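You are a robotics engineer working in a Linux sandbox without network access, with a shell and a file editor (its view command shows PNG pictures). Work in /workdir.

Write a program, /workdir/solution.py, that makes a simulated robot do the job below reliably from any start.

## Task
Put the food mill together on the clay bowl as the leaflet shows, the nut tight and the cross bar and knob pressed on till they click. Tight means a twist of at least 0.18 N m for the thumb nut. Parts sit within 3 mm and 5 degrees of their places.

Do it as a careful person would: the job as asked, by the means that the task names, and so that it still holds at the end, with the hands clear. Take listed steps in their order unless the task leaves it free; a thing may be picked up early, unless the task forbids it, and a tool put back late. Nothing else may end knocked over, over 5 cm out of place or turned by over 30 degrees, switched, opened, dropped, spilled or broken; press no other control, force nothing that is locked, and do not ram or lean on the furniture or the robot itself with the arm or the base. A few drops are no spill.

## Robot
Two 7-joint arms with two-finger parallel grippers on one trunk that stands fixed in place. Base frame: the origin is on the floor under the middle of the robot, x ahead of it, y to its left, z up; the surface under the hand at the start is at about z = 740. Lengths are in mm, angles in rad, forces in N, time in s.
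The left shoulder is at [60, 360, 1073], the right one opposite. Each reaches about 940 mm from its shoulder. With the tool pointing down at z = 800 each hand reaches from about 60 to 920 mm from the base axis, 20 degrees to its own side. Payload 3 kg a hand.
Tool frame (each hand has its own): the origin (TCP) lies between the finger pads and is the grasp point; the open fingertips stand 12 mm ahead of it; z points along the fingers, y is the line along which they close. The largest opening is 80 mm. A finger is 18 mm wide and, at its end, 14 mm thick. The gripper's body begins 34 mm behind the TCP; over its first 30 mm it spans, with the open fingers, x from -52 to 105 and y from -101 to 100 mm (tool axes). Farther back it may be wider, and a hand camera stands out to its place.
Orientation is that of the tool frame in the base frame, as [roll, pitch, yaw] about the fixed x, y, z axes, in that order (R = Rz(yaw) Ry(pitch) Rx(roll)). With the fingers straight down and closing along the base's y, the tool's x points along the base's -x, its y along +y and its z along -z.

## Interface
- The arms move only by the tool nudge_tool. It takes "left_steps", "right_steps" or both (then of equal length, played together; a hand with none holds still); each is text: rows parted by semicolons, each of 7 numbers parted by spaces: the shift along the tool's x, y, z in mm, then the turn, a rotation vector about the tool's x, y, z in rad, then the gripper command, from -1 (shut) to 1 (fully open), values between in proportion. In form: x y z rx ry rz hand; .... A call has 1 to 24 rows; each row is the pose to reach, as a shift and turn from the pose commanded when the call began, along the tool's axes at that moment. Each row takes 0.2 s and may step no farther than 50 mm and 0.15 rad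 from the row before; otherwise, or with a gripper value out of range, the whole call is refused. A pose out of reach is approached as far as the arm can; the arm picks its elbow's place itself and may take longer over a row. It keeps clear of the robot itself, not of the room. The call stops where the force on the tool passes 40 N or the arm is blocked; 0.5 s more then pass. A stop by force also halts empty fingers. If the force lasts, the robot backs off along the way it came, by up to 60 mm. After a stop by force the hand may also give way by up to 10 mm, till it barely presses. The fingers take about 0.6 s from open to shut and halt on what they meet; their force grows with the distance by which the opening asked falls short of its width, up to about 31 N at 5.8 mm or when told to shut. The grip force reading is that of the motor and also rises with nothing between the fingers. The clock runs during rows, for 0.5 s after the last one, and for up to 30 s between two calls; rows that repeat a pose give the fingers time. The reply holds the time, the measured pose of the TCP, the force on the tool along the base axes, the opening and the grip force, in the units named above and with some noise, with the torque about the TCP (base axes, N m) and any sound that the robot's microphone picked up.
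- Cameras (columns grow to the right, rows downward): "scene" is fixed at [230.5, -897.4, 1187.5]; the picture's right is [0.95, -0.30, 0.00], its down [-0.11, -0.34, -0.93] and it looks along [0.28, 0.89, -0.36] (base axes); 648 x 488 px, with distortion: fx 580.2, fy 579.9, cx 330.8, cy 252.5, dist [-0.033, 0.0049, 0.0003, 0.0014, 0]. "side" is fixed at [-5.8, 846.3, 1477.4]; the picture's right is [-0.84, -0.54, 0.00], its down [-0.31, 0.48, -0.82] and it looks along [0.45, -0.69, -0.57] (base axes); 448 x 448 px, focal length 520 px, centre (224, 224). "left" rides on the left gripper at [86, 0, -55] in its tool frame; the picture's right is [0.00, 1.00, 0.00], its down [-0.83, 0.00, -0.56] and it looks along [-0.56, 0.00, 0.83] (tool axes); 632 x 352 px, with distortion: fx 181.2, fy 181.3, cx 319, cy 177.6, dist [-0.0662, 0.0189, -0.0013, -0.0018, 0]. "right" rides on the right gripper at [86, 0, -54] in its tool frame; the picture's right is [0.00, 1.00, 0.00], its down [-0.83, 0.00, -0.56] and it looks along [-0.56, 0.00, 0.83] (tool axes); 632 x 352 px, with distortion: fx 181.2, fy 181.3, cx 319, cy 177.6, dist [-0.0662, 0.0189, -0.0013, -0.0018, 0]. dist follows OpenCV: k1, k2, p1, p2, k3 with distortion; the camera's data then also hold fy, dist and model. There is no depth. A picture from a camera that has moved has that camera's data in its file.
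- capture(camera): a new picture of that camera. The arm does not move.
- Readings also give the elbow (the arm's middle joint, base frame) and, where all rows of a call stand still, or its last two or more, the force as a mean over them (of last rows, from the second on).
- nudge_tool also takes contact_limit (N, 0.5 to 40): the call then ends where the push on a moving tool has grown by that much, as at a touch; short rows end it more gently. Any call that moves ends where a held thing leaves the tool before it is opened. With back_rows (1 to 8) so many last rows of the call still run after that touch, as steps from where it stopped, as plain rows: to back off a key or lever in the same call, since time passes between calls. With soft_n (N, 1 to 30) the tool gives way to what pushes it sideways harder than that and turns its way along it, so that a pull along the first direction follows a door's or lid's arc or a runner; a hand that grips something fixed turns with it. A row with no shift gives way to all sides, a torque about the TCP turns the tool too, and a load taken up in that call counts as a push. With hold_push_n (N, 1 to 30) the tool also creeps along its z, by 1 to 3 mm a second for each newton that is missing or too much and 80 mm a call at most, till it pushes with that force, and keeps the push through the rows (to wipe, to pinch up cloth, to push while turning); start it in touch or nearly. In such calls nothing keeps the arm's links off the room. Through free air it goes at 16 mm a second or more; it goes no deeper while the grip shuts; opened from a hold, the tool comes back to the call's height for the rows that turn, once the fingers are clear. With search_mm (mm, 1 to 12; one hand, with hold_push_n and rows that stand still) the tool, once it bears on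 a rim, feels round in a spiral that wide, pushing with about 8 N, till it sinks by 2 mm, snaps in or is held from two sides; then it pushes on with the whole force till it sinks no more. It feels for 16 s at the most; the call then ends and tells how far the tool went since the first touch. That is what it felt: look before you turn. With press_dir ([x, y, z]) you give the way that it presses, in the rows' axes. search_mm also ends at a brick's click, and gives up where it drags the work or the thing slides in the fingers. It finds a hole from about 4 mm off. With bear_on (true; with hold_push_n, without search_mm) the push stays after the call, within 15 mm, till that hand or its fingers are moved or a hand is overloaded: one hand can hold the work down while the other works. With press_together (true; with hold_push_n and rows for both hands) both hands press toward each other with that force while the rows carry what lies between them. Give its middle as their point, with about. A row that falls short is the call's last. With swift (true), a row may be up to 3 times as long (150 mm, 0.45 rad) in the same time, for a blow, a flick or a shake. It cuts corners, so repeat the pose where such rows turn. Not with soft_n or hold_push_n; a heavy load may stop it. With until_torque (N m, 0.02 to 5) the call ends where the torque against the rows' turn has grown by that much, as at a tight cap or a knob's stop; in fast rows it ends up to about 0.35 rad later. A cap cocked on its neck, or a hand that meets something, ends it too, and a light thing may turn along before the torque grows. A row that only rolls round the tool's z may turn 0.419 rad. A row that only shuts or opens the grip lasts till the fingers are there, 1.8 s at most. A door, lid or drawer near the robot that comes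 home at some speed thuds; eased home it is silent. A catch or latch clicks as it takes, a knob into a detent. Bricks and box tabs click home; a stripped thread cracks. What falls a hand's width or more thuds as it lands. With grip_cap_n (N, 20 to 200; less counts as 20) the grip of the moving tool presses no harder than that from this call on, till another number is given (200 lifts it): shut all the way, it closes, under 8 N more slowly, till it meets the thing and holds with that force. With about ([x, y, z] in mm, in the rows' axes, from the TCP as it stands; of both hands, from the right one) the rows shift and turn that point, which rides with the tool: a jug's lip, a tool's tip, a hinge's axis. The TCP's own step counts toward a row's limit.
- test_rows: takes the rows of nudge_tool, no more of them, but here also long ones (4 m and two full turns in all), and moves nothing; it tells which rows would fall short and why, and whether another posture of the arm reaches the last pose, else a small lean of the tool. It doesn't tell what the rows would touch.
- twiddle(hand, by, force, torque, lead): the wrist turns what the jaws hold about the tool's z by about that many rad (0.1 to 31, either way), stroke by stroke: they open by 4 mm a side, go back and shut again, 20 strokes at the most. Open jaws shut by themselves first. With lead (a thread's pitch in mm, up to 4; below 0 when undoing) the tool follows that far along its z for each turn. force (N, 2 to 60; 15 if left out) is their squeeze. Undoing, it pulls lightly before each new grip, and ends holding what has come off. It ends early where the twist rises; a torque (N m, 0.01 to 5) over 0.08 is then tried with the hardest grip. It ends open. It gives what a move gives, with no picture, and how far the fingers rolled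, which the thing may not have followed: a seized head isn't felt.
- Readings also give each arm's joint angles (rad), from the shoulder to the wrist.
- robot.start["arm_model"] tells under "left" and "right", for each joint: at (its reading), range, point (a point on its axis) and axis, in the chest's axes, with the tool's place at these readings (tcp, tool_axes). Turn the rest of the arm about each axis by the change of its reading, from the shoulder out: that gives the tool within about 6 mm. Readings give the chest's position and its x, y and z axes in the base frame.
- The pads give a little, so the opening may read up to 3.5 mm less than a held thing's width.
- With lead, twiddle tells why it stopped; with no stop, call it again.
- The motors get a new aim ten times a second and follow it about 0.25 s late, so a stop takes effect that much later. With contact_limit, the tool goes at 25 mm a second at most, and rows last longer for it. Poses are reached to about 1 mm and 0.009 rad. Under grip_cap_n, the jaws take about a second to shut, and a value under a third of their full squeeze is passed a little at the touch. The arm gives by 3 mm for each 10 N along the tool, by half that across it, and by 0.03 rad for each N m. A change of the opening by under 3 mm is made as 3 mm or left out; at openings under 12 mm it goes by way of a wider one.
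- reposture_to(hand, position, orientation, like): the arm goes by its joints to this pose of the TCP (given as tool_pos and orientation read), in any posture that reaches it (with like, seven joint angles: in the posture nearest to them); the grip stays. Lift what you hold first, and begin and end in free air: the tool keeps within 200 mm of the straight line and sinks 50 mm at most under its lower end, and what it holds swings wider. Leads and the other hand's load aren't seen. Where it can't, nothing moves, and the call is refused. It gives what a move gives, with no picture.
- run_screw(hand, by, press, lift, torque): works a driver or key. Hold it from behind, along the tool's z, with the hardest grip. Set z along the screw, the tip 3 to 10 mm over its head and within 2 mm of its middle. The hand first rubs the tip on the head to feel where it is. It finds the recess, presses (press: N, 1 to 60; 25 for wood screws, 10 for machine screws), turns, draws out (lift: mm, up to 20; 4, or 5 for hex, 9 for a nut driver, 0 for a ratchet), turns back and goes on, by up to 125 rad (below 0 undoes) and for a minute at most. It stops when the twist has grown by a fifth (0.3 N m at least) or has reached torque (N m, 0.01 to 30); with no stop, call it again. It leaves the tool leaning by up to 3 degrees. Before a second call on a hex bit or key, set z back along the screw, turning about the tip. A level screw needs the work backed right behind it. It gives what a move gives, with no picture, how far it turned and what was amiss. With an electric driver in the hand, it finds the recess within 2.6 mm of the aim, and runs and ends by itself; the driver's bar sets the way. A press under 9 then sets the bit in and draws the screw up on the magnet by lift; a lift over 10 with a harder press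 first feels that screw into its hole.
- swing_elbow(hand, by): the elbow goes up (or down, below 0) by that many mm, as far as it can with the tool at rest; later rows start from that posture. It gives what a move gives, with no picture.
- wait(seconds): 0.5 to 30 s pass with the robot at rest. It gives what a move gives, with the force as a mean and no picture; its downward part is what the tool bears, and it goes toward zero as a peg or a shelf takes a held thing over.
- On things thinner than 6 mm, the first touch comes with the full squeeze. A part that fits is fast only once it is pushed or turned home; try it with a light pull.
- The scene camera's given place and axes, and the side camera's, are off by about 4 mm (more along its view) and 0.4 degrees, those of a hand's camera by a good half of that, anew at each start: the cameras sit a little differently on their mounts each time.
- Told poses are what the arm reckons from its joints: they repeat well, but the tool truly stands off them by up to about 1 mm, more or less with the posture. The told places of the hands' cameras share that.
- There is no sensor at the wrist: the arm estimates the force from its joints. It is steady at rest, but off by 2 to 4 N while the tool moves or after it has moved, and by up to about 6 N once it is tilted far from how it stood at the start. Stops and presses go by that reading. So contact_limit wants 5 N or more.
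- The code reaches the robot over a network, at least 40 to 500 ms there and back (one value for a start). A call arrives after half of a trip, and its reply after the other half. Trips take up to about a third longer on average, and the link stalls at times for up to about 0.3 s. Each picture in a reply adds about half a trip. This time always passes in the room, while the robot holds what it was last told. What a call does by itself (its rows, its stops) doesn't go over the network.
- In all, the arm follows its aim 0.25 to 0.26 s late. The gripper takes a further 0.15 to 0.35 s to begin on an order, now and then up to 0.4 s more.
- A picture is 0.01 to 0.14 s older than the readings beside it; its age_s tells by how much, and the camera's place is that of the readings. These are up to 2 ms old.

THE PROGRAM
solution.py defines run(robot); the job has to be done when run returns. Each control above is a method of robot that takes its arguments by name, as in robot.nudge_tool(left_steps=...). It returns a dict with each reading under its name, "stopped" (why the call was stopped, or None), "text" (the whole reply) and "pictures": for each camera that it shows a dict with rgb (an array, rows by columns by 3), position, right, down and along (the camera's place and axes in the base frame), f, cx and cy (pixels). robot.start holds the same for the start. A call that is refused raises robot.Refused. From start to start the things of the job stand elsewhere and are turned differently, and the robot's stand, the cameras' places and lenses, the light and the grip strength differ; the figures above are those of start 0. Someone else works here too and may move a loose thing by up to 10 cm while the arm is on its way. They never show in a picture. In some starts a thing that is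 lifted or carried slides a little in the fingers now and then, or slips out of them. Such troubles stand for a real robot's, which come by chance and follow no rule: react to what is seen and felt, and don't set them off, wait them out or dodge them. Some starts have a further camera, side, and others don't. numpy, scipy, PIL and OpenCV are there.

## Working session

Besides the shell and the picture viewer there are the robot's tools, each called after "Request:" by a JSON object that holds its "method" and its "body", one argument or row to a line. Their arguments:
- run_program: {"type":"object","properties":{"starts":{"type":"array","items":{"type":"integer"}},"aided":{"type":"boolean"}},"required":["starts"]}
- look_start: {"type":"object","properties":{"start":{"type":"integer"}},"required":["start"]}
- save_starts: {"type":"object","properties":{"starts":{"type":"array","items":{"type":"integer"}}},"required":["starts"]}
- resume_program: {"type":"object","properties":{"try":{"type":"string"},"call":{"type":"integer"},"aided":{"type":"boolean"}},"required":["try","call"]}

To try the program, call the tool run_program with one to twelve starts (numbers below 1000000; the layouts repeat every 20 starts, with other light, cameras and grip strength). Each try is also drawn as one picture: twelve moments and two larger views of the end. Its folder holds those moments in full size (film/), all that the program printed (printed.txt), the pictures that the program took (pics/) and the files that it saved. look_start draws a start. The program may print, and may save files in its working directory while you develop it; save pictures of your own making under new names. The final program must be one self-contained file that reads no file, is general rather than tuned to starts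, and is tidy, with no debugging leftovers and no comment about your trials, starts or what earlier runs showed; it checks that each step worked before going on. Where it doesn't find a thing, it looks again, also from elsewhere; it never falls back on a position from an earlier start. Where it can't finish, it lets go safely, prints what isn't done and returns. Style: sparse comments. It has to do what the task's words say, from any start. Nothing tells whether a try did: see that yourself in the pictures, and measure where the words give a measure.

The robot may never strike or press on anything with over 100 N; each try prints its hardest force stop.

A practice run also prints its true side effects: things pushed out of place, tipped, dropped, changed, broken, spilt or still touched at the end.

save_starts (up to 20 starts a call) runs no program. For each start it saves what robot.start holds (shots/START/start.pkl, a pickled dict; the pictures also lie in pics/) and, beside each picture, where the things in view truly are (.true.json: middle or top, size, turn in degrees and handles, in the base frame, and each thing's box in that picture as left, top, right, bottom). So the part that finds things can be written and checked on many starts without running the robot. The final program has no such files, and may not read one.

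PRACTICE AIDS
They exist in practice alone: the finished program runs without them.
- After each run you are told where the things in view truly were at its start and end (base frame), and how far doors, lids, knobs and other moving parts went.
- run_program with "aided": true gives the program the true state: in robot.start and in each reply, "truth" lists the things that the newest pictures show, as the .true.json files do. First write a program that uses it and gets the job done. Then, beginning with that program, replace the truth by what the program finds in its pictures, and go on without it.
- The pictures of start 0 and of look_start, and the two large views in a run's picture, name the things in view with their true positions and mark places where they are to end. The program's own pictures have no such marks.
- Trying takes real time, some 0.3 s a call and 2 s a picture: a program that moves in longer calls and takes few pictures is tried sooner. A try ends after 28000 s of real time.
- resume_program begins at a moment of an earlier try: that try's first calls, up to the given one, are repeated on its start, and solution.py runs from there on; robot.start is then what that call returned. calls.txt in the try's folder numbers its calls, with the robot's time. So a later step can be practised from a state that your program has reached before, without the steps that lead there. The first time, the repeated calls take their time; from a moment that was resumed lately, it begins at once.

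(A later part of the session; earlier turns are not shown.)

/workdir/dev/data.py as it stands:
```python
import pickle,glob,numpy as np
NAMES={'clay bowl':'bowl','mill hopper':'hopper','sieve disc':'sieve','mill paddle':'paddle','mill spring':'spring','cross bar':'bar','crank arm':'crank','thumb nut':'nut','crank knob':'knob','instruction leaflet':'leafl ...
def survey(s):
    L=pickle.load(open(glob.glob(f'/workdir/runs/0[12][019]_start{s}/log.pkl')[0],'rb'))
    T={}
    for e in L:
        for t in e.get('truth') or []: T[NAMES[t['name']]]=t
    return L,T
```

```bash
cd /workdir && cat src/e_arm.py src/c_parts.py; cat dev/topple.py
```

```text
# ---------------------------------------------------------------- arms

DOWN = np.diag([-1.0, 1, -1])
SHUT, WIDE = 0.0, 80.0
UPPER_ARM, FOREARM = 326.6, 392.8


class Trouble(Exception):
    """A step went wrong."""


class Slip(Trouble):
    """The held thing has left the fingers."""


class OutOfReach(Trouble):
    """The arm went as far as it could."""


def straight(start, end, pace):
    way, angle = start.apart(end)
    count = max(1, math.ceil(max(way / pace, angle / 0.11)))
    spin = rotvec(end.R @ start.R.T)
    return [start.moved((end.p - start.p) * k / count, spin * k / count) for k in range(1, count + 1)]


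def backed(tool, way):
    return tool.moved(-way * tool.R[:, 2])


class Arm:
    def __init__(self, robot, name, readings):
        self.robot, self.name, self.readings = robot, name, readings
        self.side = 1 if name == "left" else -1
        self.shoulder = readings["chest position"] + vec(60, 360 * self.side, 0)
        self.rest = hand_pose((360, 540 * self.side, 1075), 0, -0.17)
        self.posture = self.reading("joint angles")
        self.aim, self.opening, self.heard = self.pose, WIDE, ""
        self.load = self.lost = self.grip = self.held = None
        self.mount, self.bias, self.tint = MOUNT, np.zeros(3), np.zeros(2)

    def reading(self, name):
        return np.array(self.readings[f"{self.name}_{name}"], float)

    @property
    def pose(self):
        return Pose(self.reading("tool_pos"), Rotation.from_euler("xyz", self.reading("orientation")).as_matrix())

    @property
    def gap(self):
        return float(self.reading("finger_gap"))

    @property
    def parked(self):
        return self.pose.apart(self.rest)[0] < 20

    def shot(self):
        picture = self.robot.capture(camera=self.name)["pictures"][self.name]
        return picture, self.pose, self.gap

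    def view(self, picture, _, gap):
        return View(picture, (camera_pose(picture) @ MOUNT.inv).moved(-self.bias), self.mount, gap, self.tint)

    def look(self):
        return self.view(*self.shot())

    def calibrate(self, shots):
        self.bias = np.median([(camera_pose(picture) @ MOUNT.inv).p - tool.p for picture, tool, _ in shots], 0)
        tints = np.vstack([chroma(picture["rgb"])[:222:3, ::3].reshape(-1, 2) for picture, _, _ in shots])
        self.tint = np.median(tints[tints[:, 0] < np.percentile(tints[:, 0], 15) + 0.05], 0)
        self.mount = calibrate([self.view(*shot) for shot in shots])

    def skeleton(self, tool):
        """The elbow and the wrist for this pose, and by roughly how many mm it lies within the arm's reach."""
        along = tool.R[:, 2]
        flange = tool.p - 207 * along
        out = level(heading(flange - self.shoulder))
        ahead = unit(np.cross(along, np.cross(UP, out)))
        wrist = flange - 88 * ahead
        span = norm(wrist - self.shoulder)
        fold = math.acos(np.clip((span ** 2 + FOREARM ** 2 - UPPER_ARM ** 2) / (2 * span * FOREARM), -1, 1))
        dip = fold - math.asin((wrist - self.shoulder)[2] / span)
        elbow = wrist - FOREARM * (math.cos(dip) * out - math.sin(dip) * UP)
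        bend = math.atan2(-along[2], along @ out) - dip + 0.21
        roll = math.atan2(tool.R[:, 0] @ np.cross(along, ahead), -tool.R[:, 0] @ ahead)
        ease = min(UPPER_ARM + FOREARM - 8 - span, span - 250, 150 * (bend + 0.3), 150 * (2.6 - bend),
                   150 * (2.75 - abs(wrap(roll + 0.785 * self.side))), norm(flange - self.shoulder * (1, -1, 1)) - 250)
        return elbow, wrist, ease

    def polar(self, tool):
        out, yaw, middle = tool.p - self.shoulder, Pose(R=tool.R @ DOWN).yaw, -0.785 * self.side
        lean = rotvec(turn(-yaw * UP) @ tool.R @ DOWN)
        return vec(norm(out[:2]), heading(out), out[2], middle + wrap(yaw - heading(out) - middle), *lean)

    def swing(self, start, end, pace=40.0):
        """Poses on a way round the shoulder that keeps the wrist within its range."""
        a, b = self.polar(start), self.polar(end)
        count = max(1, math.ceil(start.apart(end)[0] / pace))
        while True:
            poses = [Pose(self.shoulder + v[0] * level(v[1]) + v[2] * UP, turn((v[1] + v[3]) * UP) @ turn(v[4:]) @ DOWN)
                     for v in np.linspace(a, b, count + 1)]
            excess = max(max(way / pace, angle * 330 / pace) for way, angle in map(Pose.apart, poses, poses[1:]))
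            if excess <= 1:
                return poses[1:]
            count = math.ceil(count * excess)

    def rows(self, poses):
        rows, last = [], np.zeros(3)
        for step in (self.aim.inv @ pose for pose in poses):
            spin = rotvec(step.R)
            last = min(spin, spin - 2 * math.pi * unit(spin), key=lambda s: norm(s - last))
            rows.append(" ".join(f"{v:.4f}" for v in (*step.p, *last, self.opening / 40 - 1)))
        return {f"{self.name}_steps": "; ".join(rows)}

    def reaches(self, *stations):
        poses = [pose for a, b in zip((self.aim, *stations), stations) for pose in self.swing(a, b, 260)]
        try:
            return "short" not in self.robot.test_rows(**self.rows(poses))["text"]
        except self.robot.Refused:
            return False

    def nudge(self, poses, **options):
        try:
            reply = self.robot.nudge_tool(**self.rows(poses), **options)
        except self.robot.Refused as refusal:
            raise Trouble(f"a move was refused: {refusal}") from None
        self.readings.update(reply)
        self.heard += " ".join(line for line in reply["text"].splitlines() if "heard" in line)
        line, self.aim = unit(poses[-1].p - poses[0].p), poses[-1]
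        if "row's line" in reply["text"]:
            self.aim = self.aim.moved(line * (line @ (self.pose.p - self.aim.p)))
        elif reply["stopped"] or "now the measured" in reply["text"]:
            self.aim = self.pose
        log_call(self, poses, options, reply)  # dev
        if self.load and ("left the tool" in reply["text"] or self.gap < max(self.grip.width - 5, 1)):
            self.load, self.lost = None, self.load
            raise Slip(f"the {self.lost.kind.name} slipped out of the fingers")
        return reply["stopped"]

    def follow(self, poses, **options):
        """Plays the poses, and tells whether a limit given in the options ended the move."""
        count = math.ceil(len(poses) / 24)
        for k in range(count):
            batch = poses[len(poses) * k // count:len(poses) * (k + 1) // count]
            stopped = self.nudge(batch, **options)
            if stopped and options:
                return True
            if stopped:
                raise Trouble(f"the {self.name} arm was stopped on its way")
            way, angle = self.pose.apart(batch[-1])
            if not options and (way > 6 or angle > 0.035):
                self.aim = self.pose
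                raise OutOfReach(f"the {self.name} arm did not reach its aim")
        return False

    def lift_elbow(self):
        """The elbow drifts down as the hand goes about, and would end up against the trunk."""
        if self.reading("elbow")[2] < self.skeleton(self.pose)[0][2] - 40:
            with contextlib.suppress(self.robot.Refused):
                self.readings.update(self.robot.swing_elbow(hand=self.name, by=300))
                self.aim = self.pose
                note("elbow", self.name, self.reading("elbow"))  # dev

    def unwind(self, goal):
        """Goes by the joints, into a posture like that of the start."""
        try:
            self.readings.update(self.robot.reposture_to(
                hand=self.name, position=goal.p.tolist(), like=self.posture.tolist(),
                orientation=Rotation.from_matrix(goal.R).as_euler("xyz").tolist()))
        except self.robot.Refused:
            raise Trouble(f"the {self.name} arm is stuck") from None
        self.aim = self.pose

    def move(self, goal, pace=30.0, **options):
        return self.follow(straight(self.aim, goal, pace), **options)

    def feel(self, goal, way, pace, limit):
        """Goes onto the goal along that direction unless it meets something. Tells how far short it ends."""
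        start = goal.moved(way * (way @ (self.aim.p - goal.p)))
        self.follow(straight(start, goal, pace), contact_limit=limit)
        return float(way @ (goal.p - self.pose.p))

    def trust(self, share):
        """Corrects the aim by the readings; only in free air."""
        self.aim = self.aim.moved(share * (self.pose.p - self.aim.p), share * rotvec(self.pose.R @ self.aim.R.T))

    def settle(self, goal, pace=30.0):
        """The arm leaves out very small steps, so each correction comes by way of a larger one."""
        for _ in range(3):
            self.follow(straight(self.aim, goal.moved(3 * UP, 0.024 * UP), pace) + [goal])
            miss, angle = self.pose.p - goal.p, self.pose.apart(goal)[1]
            self.trust(0.75)
            if norm(miss * (1, 1, 0.4)) < 0.5 and angle < 0.004:
                break

    def jaws(self, opening, **options):
        self.opening = opening
        if opening != SHUT:
            self.load = None
        self.nudge([self.aim] * 2, **options)

    def roll(self, angle, **options):
        count = math.ceil(abs(angle) / 0.4)
        return self.nudge([self.aim @ upright((0, 0, 0), angle * (k + 1) / count) for k in range(count)], **options)

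    def roll_to(self, goal):
        """Goes to a pose that lies close by but for a roll."""
        angle = (self.aim.inv @ goal).yaw
        count = math.ceil(abs(angle) / 0.4 + 1e-6)
        self.follow([goal @ upright((0, 0, 0), angle * (k / count - 1)) for k in range(count + 1)])


# ---------------------------------------------------------------- the things

ROUND = 24
STANDING, LYING, INVERTED = range(3)
CRANK_PIN = 68.0
WALL_LEAN = 0.405


class Kind:
    """A thing's looks and bulk. Turns tells in how many yaws it is the same.

    Falls tells which way is down when it lies, and when it is upside down; leans, in its rarer poses;
    heights, on what it may rest.
    """

    def __init__(self, name, colour, turns, shape, bulk, patch=None, heights=(0, 7, 15), falls=(), leans=(),
                 slack=(5, 5, 2, 0.01, 0.01, 0.1), crisp=1.0):
        self.name, self.colour, self.turns, self.shape, self.bulk = name, colour, turns, shape, np.vstack(bulk)
        self.patch, self.heights = self.bulk if patch is None else patch, heights
        self.slack, self.crisp = slack, crisp
        self.middle = (self.bulk.min(0) + self.bulk.max(0)) / 2
        self.rests = [self.resting(vec(*down)) for down in (-UP, *falls)]
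        self.leans = [self.resting(vec(*down)) for down in leans]

    def resting(self, down):
        pose = Pose(R=turn(unit(np.cross(UP, down) + (1e-6, 0, 0)) * math.acos(-down[2])))
        return pose.moved(np.r_[-pose(self.middle)[:2], TABLE - self.lowest(pose)])

    def lowest(self, pose):
        return min(pose.p[2], pose(self.bulk)[:, 2].min())

    def posture(self, pose):
        return int(np.argmin([abs(rest.tilt - pose.tilt) for rest in self.rests]))

    def hover(self, pose, board):
        """How far the thing is above, or below, the nearest surface that it may rest on."""
        foot = min(pose(self.bulk), key=operator.itemgetter(2))
        on_board = board is not None and (np.abs(board.inv(foot)[:2]) < (125, 65)).all()
        return min((self.lowest(pose) - TABLE - height for height in self.heights[int(on_board):] or [0]), key=abs)

    @functools.cache
    def template(self, rest):
        """The edges as seen from above, spots of the thing's colour, and a halo round them."""
        patch = rest(self.patch)
        points, tangents, shown = self.shape.edges(rest.inv(patch.mean(0) + 3000 * UP))
        picked = np.flatnonzero(shown)[::max(1, shown.sum() // 45)]
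        tops = {tuple(cell): point for point in patch[patch[:, 2].argsort()] for cell in [(point[:2] / 4).round()]}
        tops = np.array([tops[cell] for cell in sorted(tops)])
        corners = cv2.convexHull(np.float32(tops[:, :2]))[:, 0]
        outline = np.vstack([np.linspace(a, b, math.ceil(math.dist(a, b) / 2), endpoint=False)
                             for a, b in zip(corners, np.roll(corners, -1, 0))])
        outward = unit(np.roll(outline, 2, 0) - np.roll(outline, -2, 0)) @ [[0, 1], [-1, 0]]
        halo = (outline + 7 * outward)[::max(1, len(outline) // 16)]
        nearest = np.linalg.norm(halo[:, None] - tops[:, :2], axis=2).argmin(1)
        spots = np.vstack([np.random.default_rng(0).permutation(some)[:14] for some in (tops, patch)])
        spots -= 2 * unit(spots - patch.mean(0))
        return rest(points[picked]), tangents[picked] @ rest.R.T, spots, np.c_[halo, tops[nearest, 2]]

    def yaws(self, rest):
        turns = 1 if 0.1 < rest.tilt < 3 else self.turns
        if turns == ROUND:
            return [0.0]
        span = 2 * math.pi / turns
        return np.linspace(0, span, math.ceil(span * np.linalg.norm(self.bulk, axis=1).max() / 7), endpoint=False)


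def sloping(*angles):
    return [turn([0, angle, 0]) @ -UP for angle in angles]


def bowl_kind():
    shape = Shape().ring(95.1, 79.5).ring(89.1, 79.5)
    return Kind("bowl", "clay", ROUND, shape, [turned([(50, 0), (80, 35), (95, 70), (95, 81), (89, 81)])],
                turned([(0, 8), (45, 8), (75, 38), (92, 80)]), heights=(0,))


def hopper_marks():
    """The edges by which the hopper's yaw shows: its ears with their posts, and its handle."""
    shape = Shape()
    shape.wells.append((82.4, 86.5, 69.4))
    for k in (-1, 1):
        shape.line((k * 103.3, -11.4, 69.4), (k * 103.3, 11.4, 69.4)).lathe([(3.5, 70), (3.5, 79)], (k * 95, 0))
        for y in (-11.4, 11.4):
            shape.line((k * 87, y, 69.4), (k * 103.3, y, 69.4))
        shape.line((k * 7.5, -88, 61.7), (k * 7.5, -101, 61.7))
        for z, facing in ((65.1, -k), (54.3, k)):
            shape.line((k * 10.4, -110, z), (k * 10.4, -184, z), (facing, 0, 0), step=4)
    return shape


def hopper_kind():
    shape, handle = hopper_marks().ring(82.4, 69.4).ring(48, 2.7), slab(-11, 11, -193, -103, 61)
    bulk = [turned([(48, 2), (56, 2), (82.4, 64), (86.5, 69.4), (82.4, 69.4)]), slab(-7, 7, -103, -86, 63),
            handle + 7 * UP, handle - 8 * UP]
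    for k in (-1, 1):
        shape.ring(86.5, 69.4, span=(k * 0.16, k * (math.pi - 0.16))[::k])
        bulk += [slab(-8, 8, -11.4, 11.4, 69.4) + (k * 95, 0, 0), turned([(3.5, 72), (3.5, 81)], (k * 95, 0))]
    bulk += [upright((0, 0, 0), math.radians(a))(slab(68, 105, -7, 7, z)) for a in (-30, 90, 210) for z in (18, 32)]
    return Kind("hopper", "green", 1, shape, bulk, handle, heights=(0,))


def sieve_kind():
    shape = Shape().ring(54, 2.4).lathe([(6, 3), (6, 18)]).ring(6, 18.5).ring(3.9, 21)
    bulk = [turned([(54, 0), (54, 2.4), (6, 2.4), (6, 21), (0, 21)])]
    return Kind("sieve", "steel", ROUND, shape, bulk, leans=sloping(0.28, 0.6, 0.95))


def paddle_kind():
    shape = Shape().lathe([(12.7, 12), (12.7, 26)]).ring(12.7, 27).lathe([(6, 26), (6, 74)]).ring(6, 74)
    shape.outline(box(-4.15, 4.15, -4.15, 4.15), 81.3).lathe([(3, 81), (3, 91)]).ring(1.9, 92)
    bulk = [turned([(12.7, 0), (12.7, 27), (6, 27), (6, 80), (3, 81), (3, 92)], step=4)]
    for start in (0, math.pi):
        shape.ring(50, 2.1, span=(start, start + 2), rise=16.8)
        for a, z in ((start, 2.1), (start + 2, 18.9)):
            shape.line(15 * level(a) + z * UP, 49 * level(a) + z * UP)
        bulk.append([r * level(start + a) + (2.1 + 8.4 * a) * UP
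                     for r in range(15, 51, 5) for a in np.linspace(0, 2, r // 2)])
    return Kind("paddle", "steel", 2, shape, bulk, falls=[(-0.824, 0.37, 0.429)], crisp=1.25)


def spring_kind():
    shape = Shape().lathe([(9.5, 1), (9.5, 34)]).ring(9.5, 33.5).ring(9.5, 1)
    return Kind("spring", "coil", ROUND, shape, [turned([(9.7, 0), (9.7, 35), (7.5, 35)], step=3)],
                falls=[(0, -1, 0)], slack=(0.4, 0.4, 0.1, 0.003, 0.003, 0.01), crisp=0.1)


def bar_kind():
    shape = Shape().plate(box(-103.4, 103.4, -12, 12), 0, 8, step=3)
    shape.ring(4.25, 8, (95, 0)).ring(4.25, 8, (-95, 0)).ring(6.8, 8)
    bulk = [slab(-104, 104, -12, 12, z, 4) for z in (0, 8)]
    return Kind("bar", "green", 2, shape, bulk, leans=sloping(0.2, 0.42, 0.64))


def crank_kind():
    pin = (CRANK_PIN, 0)
    shape = Shape().outline(box(-4.8, 4.8, -4.8, 4.8), 7.5).lathe([(4, 8), (4, 24)], pin).ring(4, 24.5, pin)
    shape.ring(2.5, 26, pin).line((-11, -5, 7.5), (-11, 5, 7.5)).line((78, -3, 7.5), (78, 3, 7.5))
    for k in (-1, 1):
        shape.line((-5, k * 10.6, 7.5), (73, k * 7.9, 7.5)).line((-5, k * 10.6, 0), (73, k * 7.9, 0), (0, k, 0))
    shape.plates.append((np.array([(-10, -10.5), (77, -7.6), (77, 7.6), (-10, 10.5)]), 7.5))
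    bulk = [slab(-11, 78, -9, 9, z, 4) for z in (0, 7.5)] + [turned([(4, 10), (4, 26)], pin, step=3)]
    return Kind("crank", "steel", 1, shape, bulk, falls=[(0.03, -1, 0)], leans=[(0.03, 1, 0)])


def nut_kind():
    profile = [(7.5, 0), (7.5, 4), (12.8, 4), (12.8, 15)]
    shape = Shape().lathe(profile).ring(12.8, 15).ring(3.25, 15).ring(12.8, 4).ring(7.5, 0).ring(3.25, 0)
    bulk = [turned([(4, 0), *profile, (4, 15)], step=3)]
    return Kind("nut", "brass", ROUND, shape, bulk, heights=(0, 7), falls=[(0, -1, 0), UP])


def knob_kind():
    profile = [(11.7, 0), (11.8, 18.1), (15.6, 24), (15.6, 32.8), (14.6, 35), (12.8, 37.1)]
    return Kind("knob", "green", ROUND, Shape().rounded(profile), [turned(profile + [(0, 38)], step=3)],
                heights=(0, 7), falls=[(0, -0.987, -0.16), UP])


def board_kind():
    shape = Shape().outline(box(-135, 135, -75, 75), 7, step=8)
    top = slab(-135, 135, -75, 75, 7)
    bulk = [top, turned([(6, 7), (6, 17), (0, 17)], (100, -41))]
    for x in (-85, -35, 40):
        shape.line((x - 4, -66, 15), (x - 4, 66, 15), step=8).line((x + 4, -66, 15), (x + 4, 66, 15), step=8)
        bulk.append(slab(x - 4, x + 4, -71, 71, 15))
    return Kind("board", "wood", 1, shape, bulk, top, heights=(0,))


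def leaflet_kind():
    lean = Pose((0, -96.5, 3), turn([1.05, 0, 0]))
    shape = Shape().line((-210, -96.5, 3), (210, -96.5, 3), step=10)
    for x in (-210, 210):
        shape.line(lean((x, 0, 0)), lean((x, 130, 0)), step=10)
    bulk = [lean(slab(-211, 211, 0, 303, 0, 8)), slab(-211, 211, -96, 96, 4, 12)]
    return Kind("leaflet", "steel", 1, shape, bulk, lean(slab(-210, 210, 0, 40, 0)), heights=(0,))


BOWL, HOPPER, SIEVE, PADDLE, SPRING = bowl_kind(), hopper_kind(), sieve_kind(), paddle_kind(), spring_kind()
BAR, CRANK, NUT, KNOB, BOARD, LEAFLET = bar_kind(), crank_kind(), nut_kind(), knob_kind(), board_kind(), leaflet_kind()
BOWL_RIM, BOWL_SILHOUETTE, HOPPER_MARKS = Shape().ring(95.1, 79.5), Shape().ring(96.1, 79.5), hopper_marks()
def lay(job,kind,tilt):
    part,sc=PARTS[kind],job.scene
    job.look_closer(job.nearest_arm(sc.poses[kind].p),kind,sc.poses[kind])
    opts=[o for o in job.takings(part,sc.poses[kind]) if o.tool.R[2,0]<-0.4 and not o.grip.aslant]
    spots=[pl[0](kind.middle) for pl in itertools.islice(job.free_places(kind,LYING,sc.poses[kind].p),3)]
    cloud=sc.cloud(without=[kind])
    for o in opts[:60]:
        for spot in spots:
            for yaw in round_yaws()[::2]:
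                t2=hand_pose((*spot[:2],TABLE+36),yaw,-1.1); p2=t2@o.grip.pose.inv
                if abs(p2.tilt-tilt)>0.25 or (kind is CRANK and abs(p2.R[2,0])>.1): break
                t2=t2.raised(max(0,TABLE+3-kind.lowest(p2))); p2=t2@o.grip.pose.inv
                if strain(o.arm,t2,o.grip.opening,cloud)<4:
                    arm=o.arm; job.make_way(arm)
                    if not arm.reaches(o.tool.raised(80),o.tool,o.tool.raised(80),t2.raised(50),t2): continue
                    arm.opening=o.grip.opening; job.grasp(kind,arm,o.tool,o.grip); arm.load=part; job.lift(arm)
                    job.travel(arm,t2.raised(25)); arm.move(t2,6); job.let_go(arm,p2); return True
def run(robot):
    job=JOB[0]=_Job(Spy(robot)); sc=job.scene; S=int(os.getcwd().split('start')[1])
    def state(kind,tag):
        if kind in sc.poses: job.look_closer(job.nearest_arm(sc.poses[kind].p),kind,sc.poses[kind])
        job.require(kind); t=TRUTH[kind.name]
        print(kind.name,tag,'true',t['tilt'],'seen %.0f'%math.degrees(sc.poses[kind].tilt),end=' | ',flush=True); return kind.posture(sc.poses[kind])
    try:
        job.require(BOWL,HOPPER); sc.hopper_yaw=job.choose_hopper_yaw()
        for kind,n in [(KNOB,1+S%2),(NUT,2-S%2),(PADDLE,1),(CRANK,1)]:
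            try:
                job.require(kind); at=0
                for k in range(n):
                    if at==k:
                        if not lay(job,kind,(k+1)*math.pi/2): print('no lay',end=' '); break
                        at=state(kind,'laid')
                for _ in range(5):
                    if at==STANDING: break
                    job.bring(PARTS[kind]); at=state(kind,'brought')
                print()
            except Trouble as e:
                print(kind.name,'TROUBLE',e)
                for a in job.arms:
                    if a.lost: job.look_for_lost(a)
                job.clear_hands()
        job.clear_hands()
    finally:
        pickle.dump(LOG+[dict(tag='cal',arms={a.name:(a.mount.p,a.bias,a.tint) for a in job.arms})],open('log.pkl','wb'))
import os
```

```bash
cd /workdir && ls runs | tail -20; ls runs/051_start90; sed -n 270,286p src/h_job.py; cat dev/hooks.py
```

```text
048_start80
048_start81
048_start82
048_start83
048_start84
049_start100
049_start101
049_start102
049_start113
049_start114
050_start114
050_start85
050_start86
050_start87
050_start88
051_start56
051_start63
051_start69
051_start90
051_start91
calls.txt
film
film.png
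log.pkl
log.txt
pics
printed.txt
solution.py
                    return PARTS[kind]
        return None

    # ---- taking and placing

    def approach(self, part):
        """Brings a hand over the part, and tells how to take it from where it lies now."""
        kind, scene = part.kind, self.scene
        for _ in range(5):
            self.require(BOWL, kind)
            option = self.plan(part)
            arm, expected = option.arm, scene.poses[kind]
            arm.opening = option.grip.opening
            self.tried.append(option.tool)
            if not any(scene.spot(kind, self.look_from(arm, option.tool, offsets))
                       for offsets in (((-35, 85), (35, 85), (0, 45)), ((40, 170), (-40, 150)))):
                del scene.poses[kind]
import pickle,time
LOG=[]; OUT=open('log.txt','w'); JOB=[None]; TRUTH={}; NCALL=[0]
NAMES={'clay bowl':'bowl','mill hopper':'hopper','sieve disc':'sieve','mill paddle':'paddle','mill spring':'spring','cross bar':'bar','crank arm':'crank','thumb nut':'nut','crank knob':'knob','instruction leaflet':'leaflet','wide drying board':'board'}
def fmt(x):
    if isinstance(x,Pose):
        z=x.R[:,2]*np.sign(x.R[2,2]); yaw=x.yaw if x.R[2,2]>0 else Pose(R=x.R@DOWN).yaw
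        return '(%.1f %.1f %.1f y%.1f t%.1f,%.1f)'%(*x.p,math.degrees(yaw),math.degrees(z[0]),math.degrees(z[1]))
    if isinstance(x,Kind): return x.name
    if isinstance(x,(float,np.floating)): return '%.2f'%x
    if isinstance(x,(tuple,list,np.ndarray)): return '['+' '.join(fmt(v) for v in x)+']'
    return str(x)
def true_of(kind):
    t=TRUTH.get(kind.name)
    if not t: return ''
    c=np.array(t['centre'],float); y=math.radians(t['yaw']); m={'hopper':(0,-42.5),'crank':(33.7,0)}.get(kind.name,(0,0)); c[:2]-=turn(y*UP)[:2,:2]@m
    return ' TRUE(%.1f %.1f %.0f y%.0f t%s)'%(c[0],c[1],t['foot_top_z'][0],t['yaw'],t['tilt'])
def note(*a):
    t=JOB[0].arms[0].readings['time_s']; k=[x for x in a if isinstance(x,Kind)]
    print('%6.1f #%d'%(t,NCALL[0]),*map(fmt,a),true_of(k[0]) if k and a[0] not in('hold','options','relays') else '',file=OUT,flush=True)
    LOG.append(dict(tag='note',n=NCALL[0],a=plain(a)))
def plain(x): return (x.p,x.R) if isinstance(x,Pose) else x.name if isinstance(x,(Kind,Arm)) else [plain(v) for v in x] if isinstance(x,(list,tuple)) else x
def log_call(arm,poses,options,reply):
    ex=[l[:200] for l in reply['text'].split('\n') if not l.startswith(('left_','right_','chest','time_s','left joints','right joints'))]
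    w,a=arm.pose.apart(poses[-1])
    print('      . %6.1f #%d %s n%d %s err %.1f %.3f gap %.1f F%s E%.0f/%.0f %s %s'%(reply['time_s'],NCALL[0],arm.name[0],len(poses),fmt(arm.pose),w,a,arm.gap,reply[arm.name+'_force'],reply[arm.name+'_elbow'][2],reply[arm.name+'_elbow'][2]-arm.skeleton(arm.pose)[0][2],options or '',ex or ''),file=OUT,flush=True)
class Spy:
    def __init__(s,r): s._r=r; s.start=r.start; s.Refused=r.Refused
    def __getattr__(s,n):
        f=getattr(s._r,n)
        def g(**k):
            NCALL[0]+=1; r=f(**k)
            if n=='capture':
                for t in r.get('truth') or []: TRUTH[NAMES[t['name']]]=t
                a=[a for a in JOB[0].arms if a.name==k['camera']]
                if a: a=a[0]; LOG.append(dict(tag='pic',n=NCALL[0],cam=a.name,pic=r['pictures'][a.name],p=a.pose.p,R=a.pose.R,gap=a.gap,truth=r.get('truth'),load=a.load and a.load.kind.name,held=a.load and (a.held.p,a.held.R)))
            return r
        return g
_Job,_run=Job,run
def Job(robot):
    JOB[0]=_Job(robot); return JOB[0]
def run(robot):
    t0=time.process_time()
    try: _run(Spy(robot))
    finally:
        pickle.dump(LOG+[dict(tag='cal',arms={a.name:(a.mount.p,a.bias,a.tint) for a in JOB[0].arms})],open('log.pkl','wb')); print('cpu %.0f'%(time.process_time()-t0))
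```

```bash
cd /workdir && cat dev/lib.py; cat dev/build.py; cat tmp/ed.py; cat dev/fast.py dev/drop.py
```

```text
import sys,pickle,glob,time
sys.path[:0]=['/workdir/dev','/workdir/tmp']
from data import *
from mont import mont
for f in sorted(glob.glob('/workdir/src/*.py')): exec(compile(open(f).read(),f,'exec'))
np.set_printoptions(precision=2,suppress=True,linewidth=200)
def tint_of(pics):
    t=np.vstack([chroma(p['rgb'])[:222:3,::3].reshape(-1,2) for p in pics]); return np.median(t[t[:,0]<np.percentile(t[:,0],15)+.05],0)
def views_of(L,mounts=None):
    out=[]
    for cam in ('left','right'):
        E=[e for e in L if e['cam']==cam and 'p' in e]
        if not E: continue
        tint=tint_of([e['pic'] for e in E])
        bias=np.median([(camera_pose(e['pic'])@MOUNT.inv).p-e['p'] for e in E],0)
        for e in E:
            v=View(e['pic'],(camera_pose(e['pic'])@MOUNT.inv).moved(-bias),mounts[cam] if mounts else MOUNT,e['gap'],tint); v.cam=cam; v.tag=e['tag']; out.append(v)
    return out
def overlay(v,items,c,half,n=380,gain=1.25):
    u,w=v.project(np.array(c,float)); h=half*181/max(v.pose.inv(c)[2],20); s=n/2/h
    im=cv2.warpAffine(np.ascontiguousarray(v.rgb[...,::-1]),np.array([[-1/s,0,u+h],[0,-1/s,w+h]]),(n,n),flags=cv2.INTER_CUBIC|cv2.WARP_INVERSE_MAP)
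    im=np.clip(im*gain,0,255).astype(np.uint8)
    for sh,pose in items:
        P,T,ok=sh.edges(pose.inv(v.pose.p)); P=pose(P[ok])
        if len(P): P=P[v.sees(P)]
        for a,b in v.project(P): cv2.circle(im,(int(round((u+h-a)*s)),int(round((w+h-b)*s))),1,(0,0,255),-1)
    return im
def label(im,t): cv2.putText(im,t,(4,16),0,.5,(0,255,255),1); return im

def cviews(L):
    V=views_of(L); M={c:calibrate([v for v in V if v.cam==c and v.gap>79]) for c in {v.cam for v in V}}
    return views_of(L,M)
def gsolve(f,D,items,reaches,free=(0,1,5),log=True):
    """items: list of [pose, views]"""
    n=len(D); m=len(free)
    for reach in reaches:
        N=n+m*len(items); H=np.eye(N)*.02; G=np.zeros(N); sh=f(**D); alts=[f(**{**D,k:D[k]+1e-4}) for k in D]; rr=[]
        for i,(pose,V) in enumerate(items):
            idx=np.r_[0:n,n+m*i:n+m*i+m]
            for v in V:
                eye=pose.inv(v.pose.p); P,T,ok=sh.edges(eye); ok&=v.sees(pose(P))
                if ok.sum()<5: continue
                W=pose(P[ok]); uv=v.project(W); t=unit(v.project(pose(P[ok]+.1*T[ok]))-uv); nn=np.c_[t[:,1],-t[:,0]]
                off,w=v.find_edges(uv,nn,reach); w=w/(1+(off/(reach/4))**2); J=[]
                for a in alts:
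                    P2=a.edges(eye)[0]; J.append(((v.project(pose(P2[ok]))-uv)*nn).sum(1)/1e-4 if len(P2)==len(P) else 0*off)
                for k in free:
                    e=np.zeros(6); e[k]=1e-5; J.append(((v.project(pose.moved(e[:3],e[3:])(P[ok]))-uv)*nn).sum(1)/1e-5)
                J=np.array(J).T; H[np.ix_(idx,idx)]+=J.T@(J*w[:,None]); G[idx]+=J.T@(w*off); rr+=list(off[w>.1])
        x=np.linalg.solve(H,G)
        for i,k in enumerate(D): D[k]+=x[i]
        for i,it in enumerate(items): e=np.zeros(6); e[list(free)]=x[n+m*i:n+m*i+m]; it[0]=it[0].moved(e[:3],e[3:])
    if log: print({k:round(float(v),2) for k,v in D.items()},'res %.2f'%np.median(np.abs(rr)))
def tpose(t,z=740): return upright((*t['centre'][:2],z),np.radians(t['yaw']))
def run_views(run):
    L=pickle.load(open(f'/workdir/runs/{run}/log.pkl','rb')); cal=L[-1]['arms']; out=[]
    for e in L:
        if e['tag']!='pic': continue
        m,b,t=cal[e['cam']]
        class Lazy(dict):
            def __missing__(s,k,e=e,m=m,b=b,t=t):
                s['v']=View(e['pic'],(camera_pose(e['pic'])@MOUNT.inv).moved(-b),Pose(m,MOUNT.R),e['gap'],t); return s['v']
        d=Lazy(e); d['T']={NAMES[t['name']]:t for t in e.get('truth') or []}; out.append(d)
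    return out
def pic_views(run):
    """views by call number, rebuilt from pics/ and log.txt"""
    import json,re,functools
    from PIL import Image
    d=f'/workdir/runs/{run}'
    calls=[int(l.split()[0]) for l in open(d+'/calls.txt') if l.strip().endswith('capture')]
    files=[f for f in sorted(glob.glob(d+'/pics/*.png')) if not f.split('/')[-1].startswith('000')]
    rows=[(int(m[1]),m[2],vec(*map(float,m[3].split())),float(m[4])) for m in re.finditer(r'\. +[\d.]+ #(\d+) (\w) n\d+ \(([-\d. ]+) y.*? gap ([\d.]+)',open(d+'/log.txt').read())]
    E={}
    for n,f in zip(calls,files):
        cam=f.split('_')[-1][:-4]; r=[r for r in rows if r[0]<n and r[1]==cam[0]][-1]
        E[n]=dict(cam=cam,f=f,p=r[2],gap=r[3],pic=json.load(open(f[:-3]+'json')))
    def full(e): return {**e['pic'],'rgb':np.array(Image.open(e['f']).convert('RGB'))}
    cal={}
    for cam in ('left','right'):
        S=[e for e in E.values() if e['cam']==cam][:5]
        bias=np.median([(camera_pose(e['pic'])@MOUNT.inv).p-e['p'] for e in S],0); tint=tint_of([full(e) for e in S])
        mk=lambda e,m,bias=bias,tint=tint: View(full(e),(camera_pose(e['pic'])@MOUNT.inv).moved(-bias),m,e['gap'],tint)
        cal[cam]=(mk,calibrate([mk(e,MOUNT) for e in S]))
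    return functools.cache(lambda n: cal[E[n]['cam']][0](E[n],cal[E[n]['cam']][1])),list(E)
def note(*a): pass
def P(p): 
    z=p.R[:,2]; return '(%.1f %.1f %.1f y%.1f t%.1f)'%(*p.p,np.degrees(p.yaw),np.degrees(p.tilt))
def save(ims,n=3,f='tmp/a.png'):
    ims=list(ims); ims+=[0*ims[0]]*(-len(ims)%n); cv2.imwrite(f,np.vstack([np.hstack(ims[i:i+n]) for i in range(0,len(ims),n)]))
import sys,glob,re
files=sorted(glob.glob('/workdir/src/*.py'))
mode=sys.argv[1]
s=''.join(open(f).read() for f in files)
if mode=='final':
    s=''.join(l for l in s.splitlines(True) if not l.rstrip().endswith('# dev'))
else:
    for f in sys.argv[2:]: s+='\n\n'+open(f).read()
open('/workdir/solution.py','w').write(s); compile(s,'s','exec'); print(len(s.splitlines()),'lines')
def sub(f,a,b,n=1):
    s=open('/workdir/src/'+f).read(); assert s.count(a)>=1,(f,a); assert n==0 or s.count(a)==n,(f,a,s.count(a)); open('/workdir/src/'+f,'w').write(s.replace(a,b))
def cut(f,a,b,new):
    s=open('/workdir/src/'+f).read(); i=s.index(a); j=s.index(b,i) if b else len(s); open('/workdir/src/'+f,'w').write(s[:i]+new+s[j:])
def _tighten(self): self.scene.fast.add(NUT); self.scene.poses[NUT]=self.scene.poses[NUT]
_Job.tighten=_tighten
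_Job.centre_mill=lambda self: None
_inspect=Scene.inspect
Scene.inspect=lambda s,part,views: True if part.kind is NUT and NUT in s.fast else _inspect(s,part,views)
import random
_nudge=Arm.nudge; DROPS={}; START={}
def nudge(self, poses, **options):
    if not DROPS:
        rnd=random.Random(int(self.readings['left_tool_pos'][0]*1000+self.readings['right_tool_pos'][1]*10+self.robot.start['pictures']['left']['rgb'].sum()))
        DROPS['x']=0
        for k in DROP_KINDS: DROPS[k]=rnd.uniform(*DROP_RANGE)
    if self.load and not options and self.opening==SHUT and self.load.kind in DROPS:
        k=self.load.kind; s=START.setdefault(k,self.aim.p)
        for i,p in enumerate(poses):
            if norm(p.p-s)>DROPS[k] and not JOB[0].scene.over_bowl(p):
                d=DROPS.pop(k); poses=poses[:i+4]
                (key,rows),=self.rows(poses).items(); rows=rows.split('; ')
                rows=[r if j<i else ' '.join(r.split()[:6]+['%.3f'%((self.grip.width+8)/40-1)]) for j,r in enumerate(rows)]
                self.readings.update(self.robot.nudge_tool(**{key:'; '.join(rows)})); self.aim=self.pose
                note('INJECT',k,d,self.pose)
                return _nudge(self,[self.aim]*3)
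    return _nudge(self, poses, **options)
Arm.nudge=nudge
DROP_KINDS=(HOPPER,SIEVE,PADDLE,SPRING,BAR,CRANK,NUT,KNOB); DROP_RANGE=(60,200)
```

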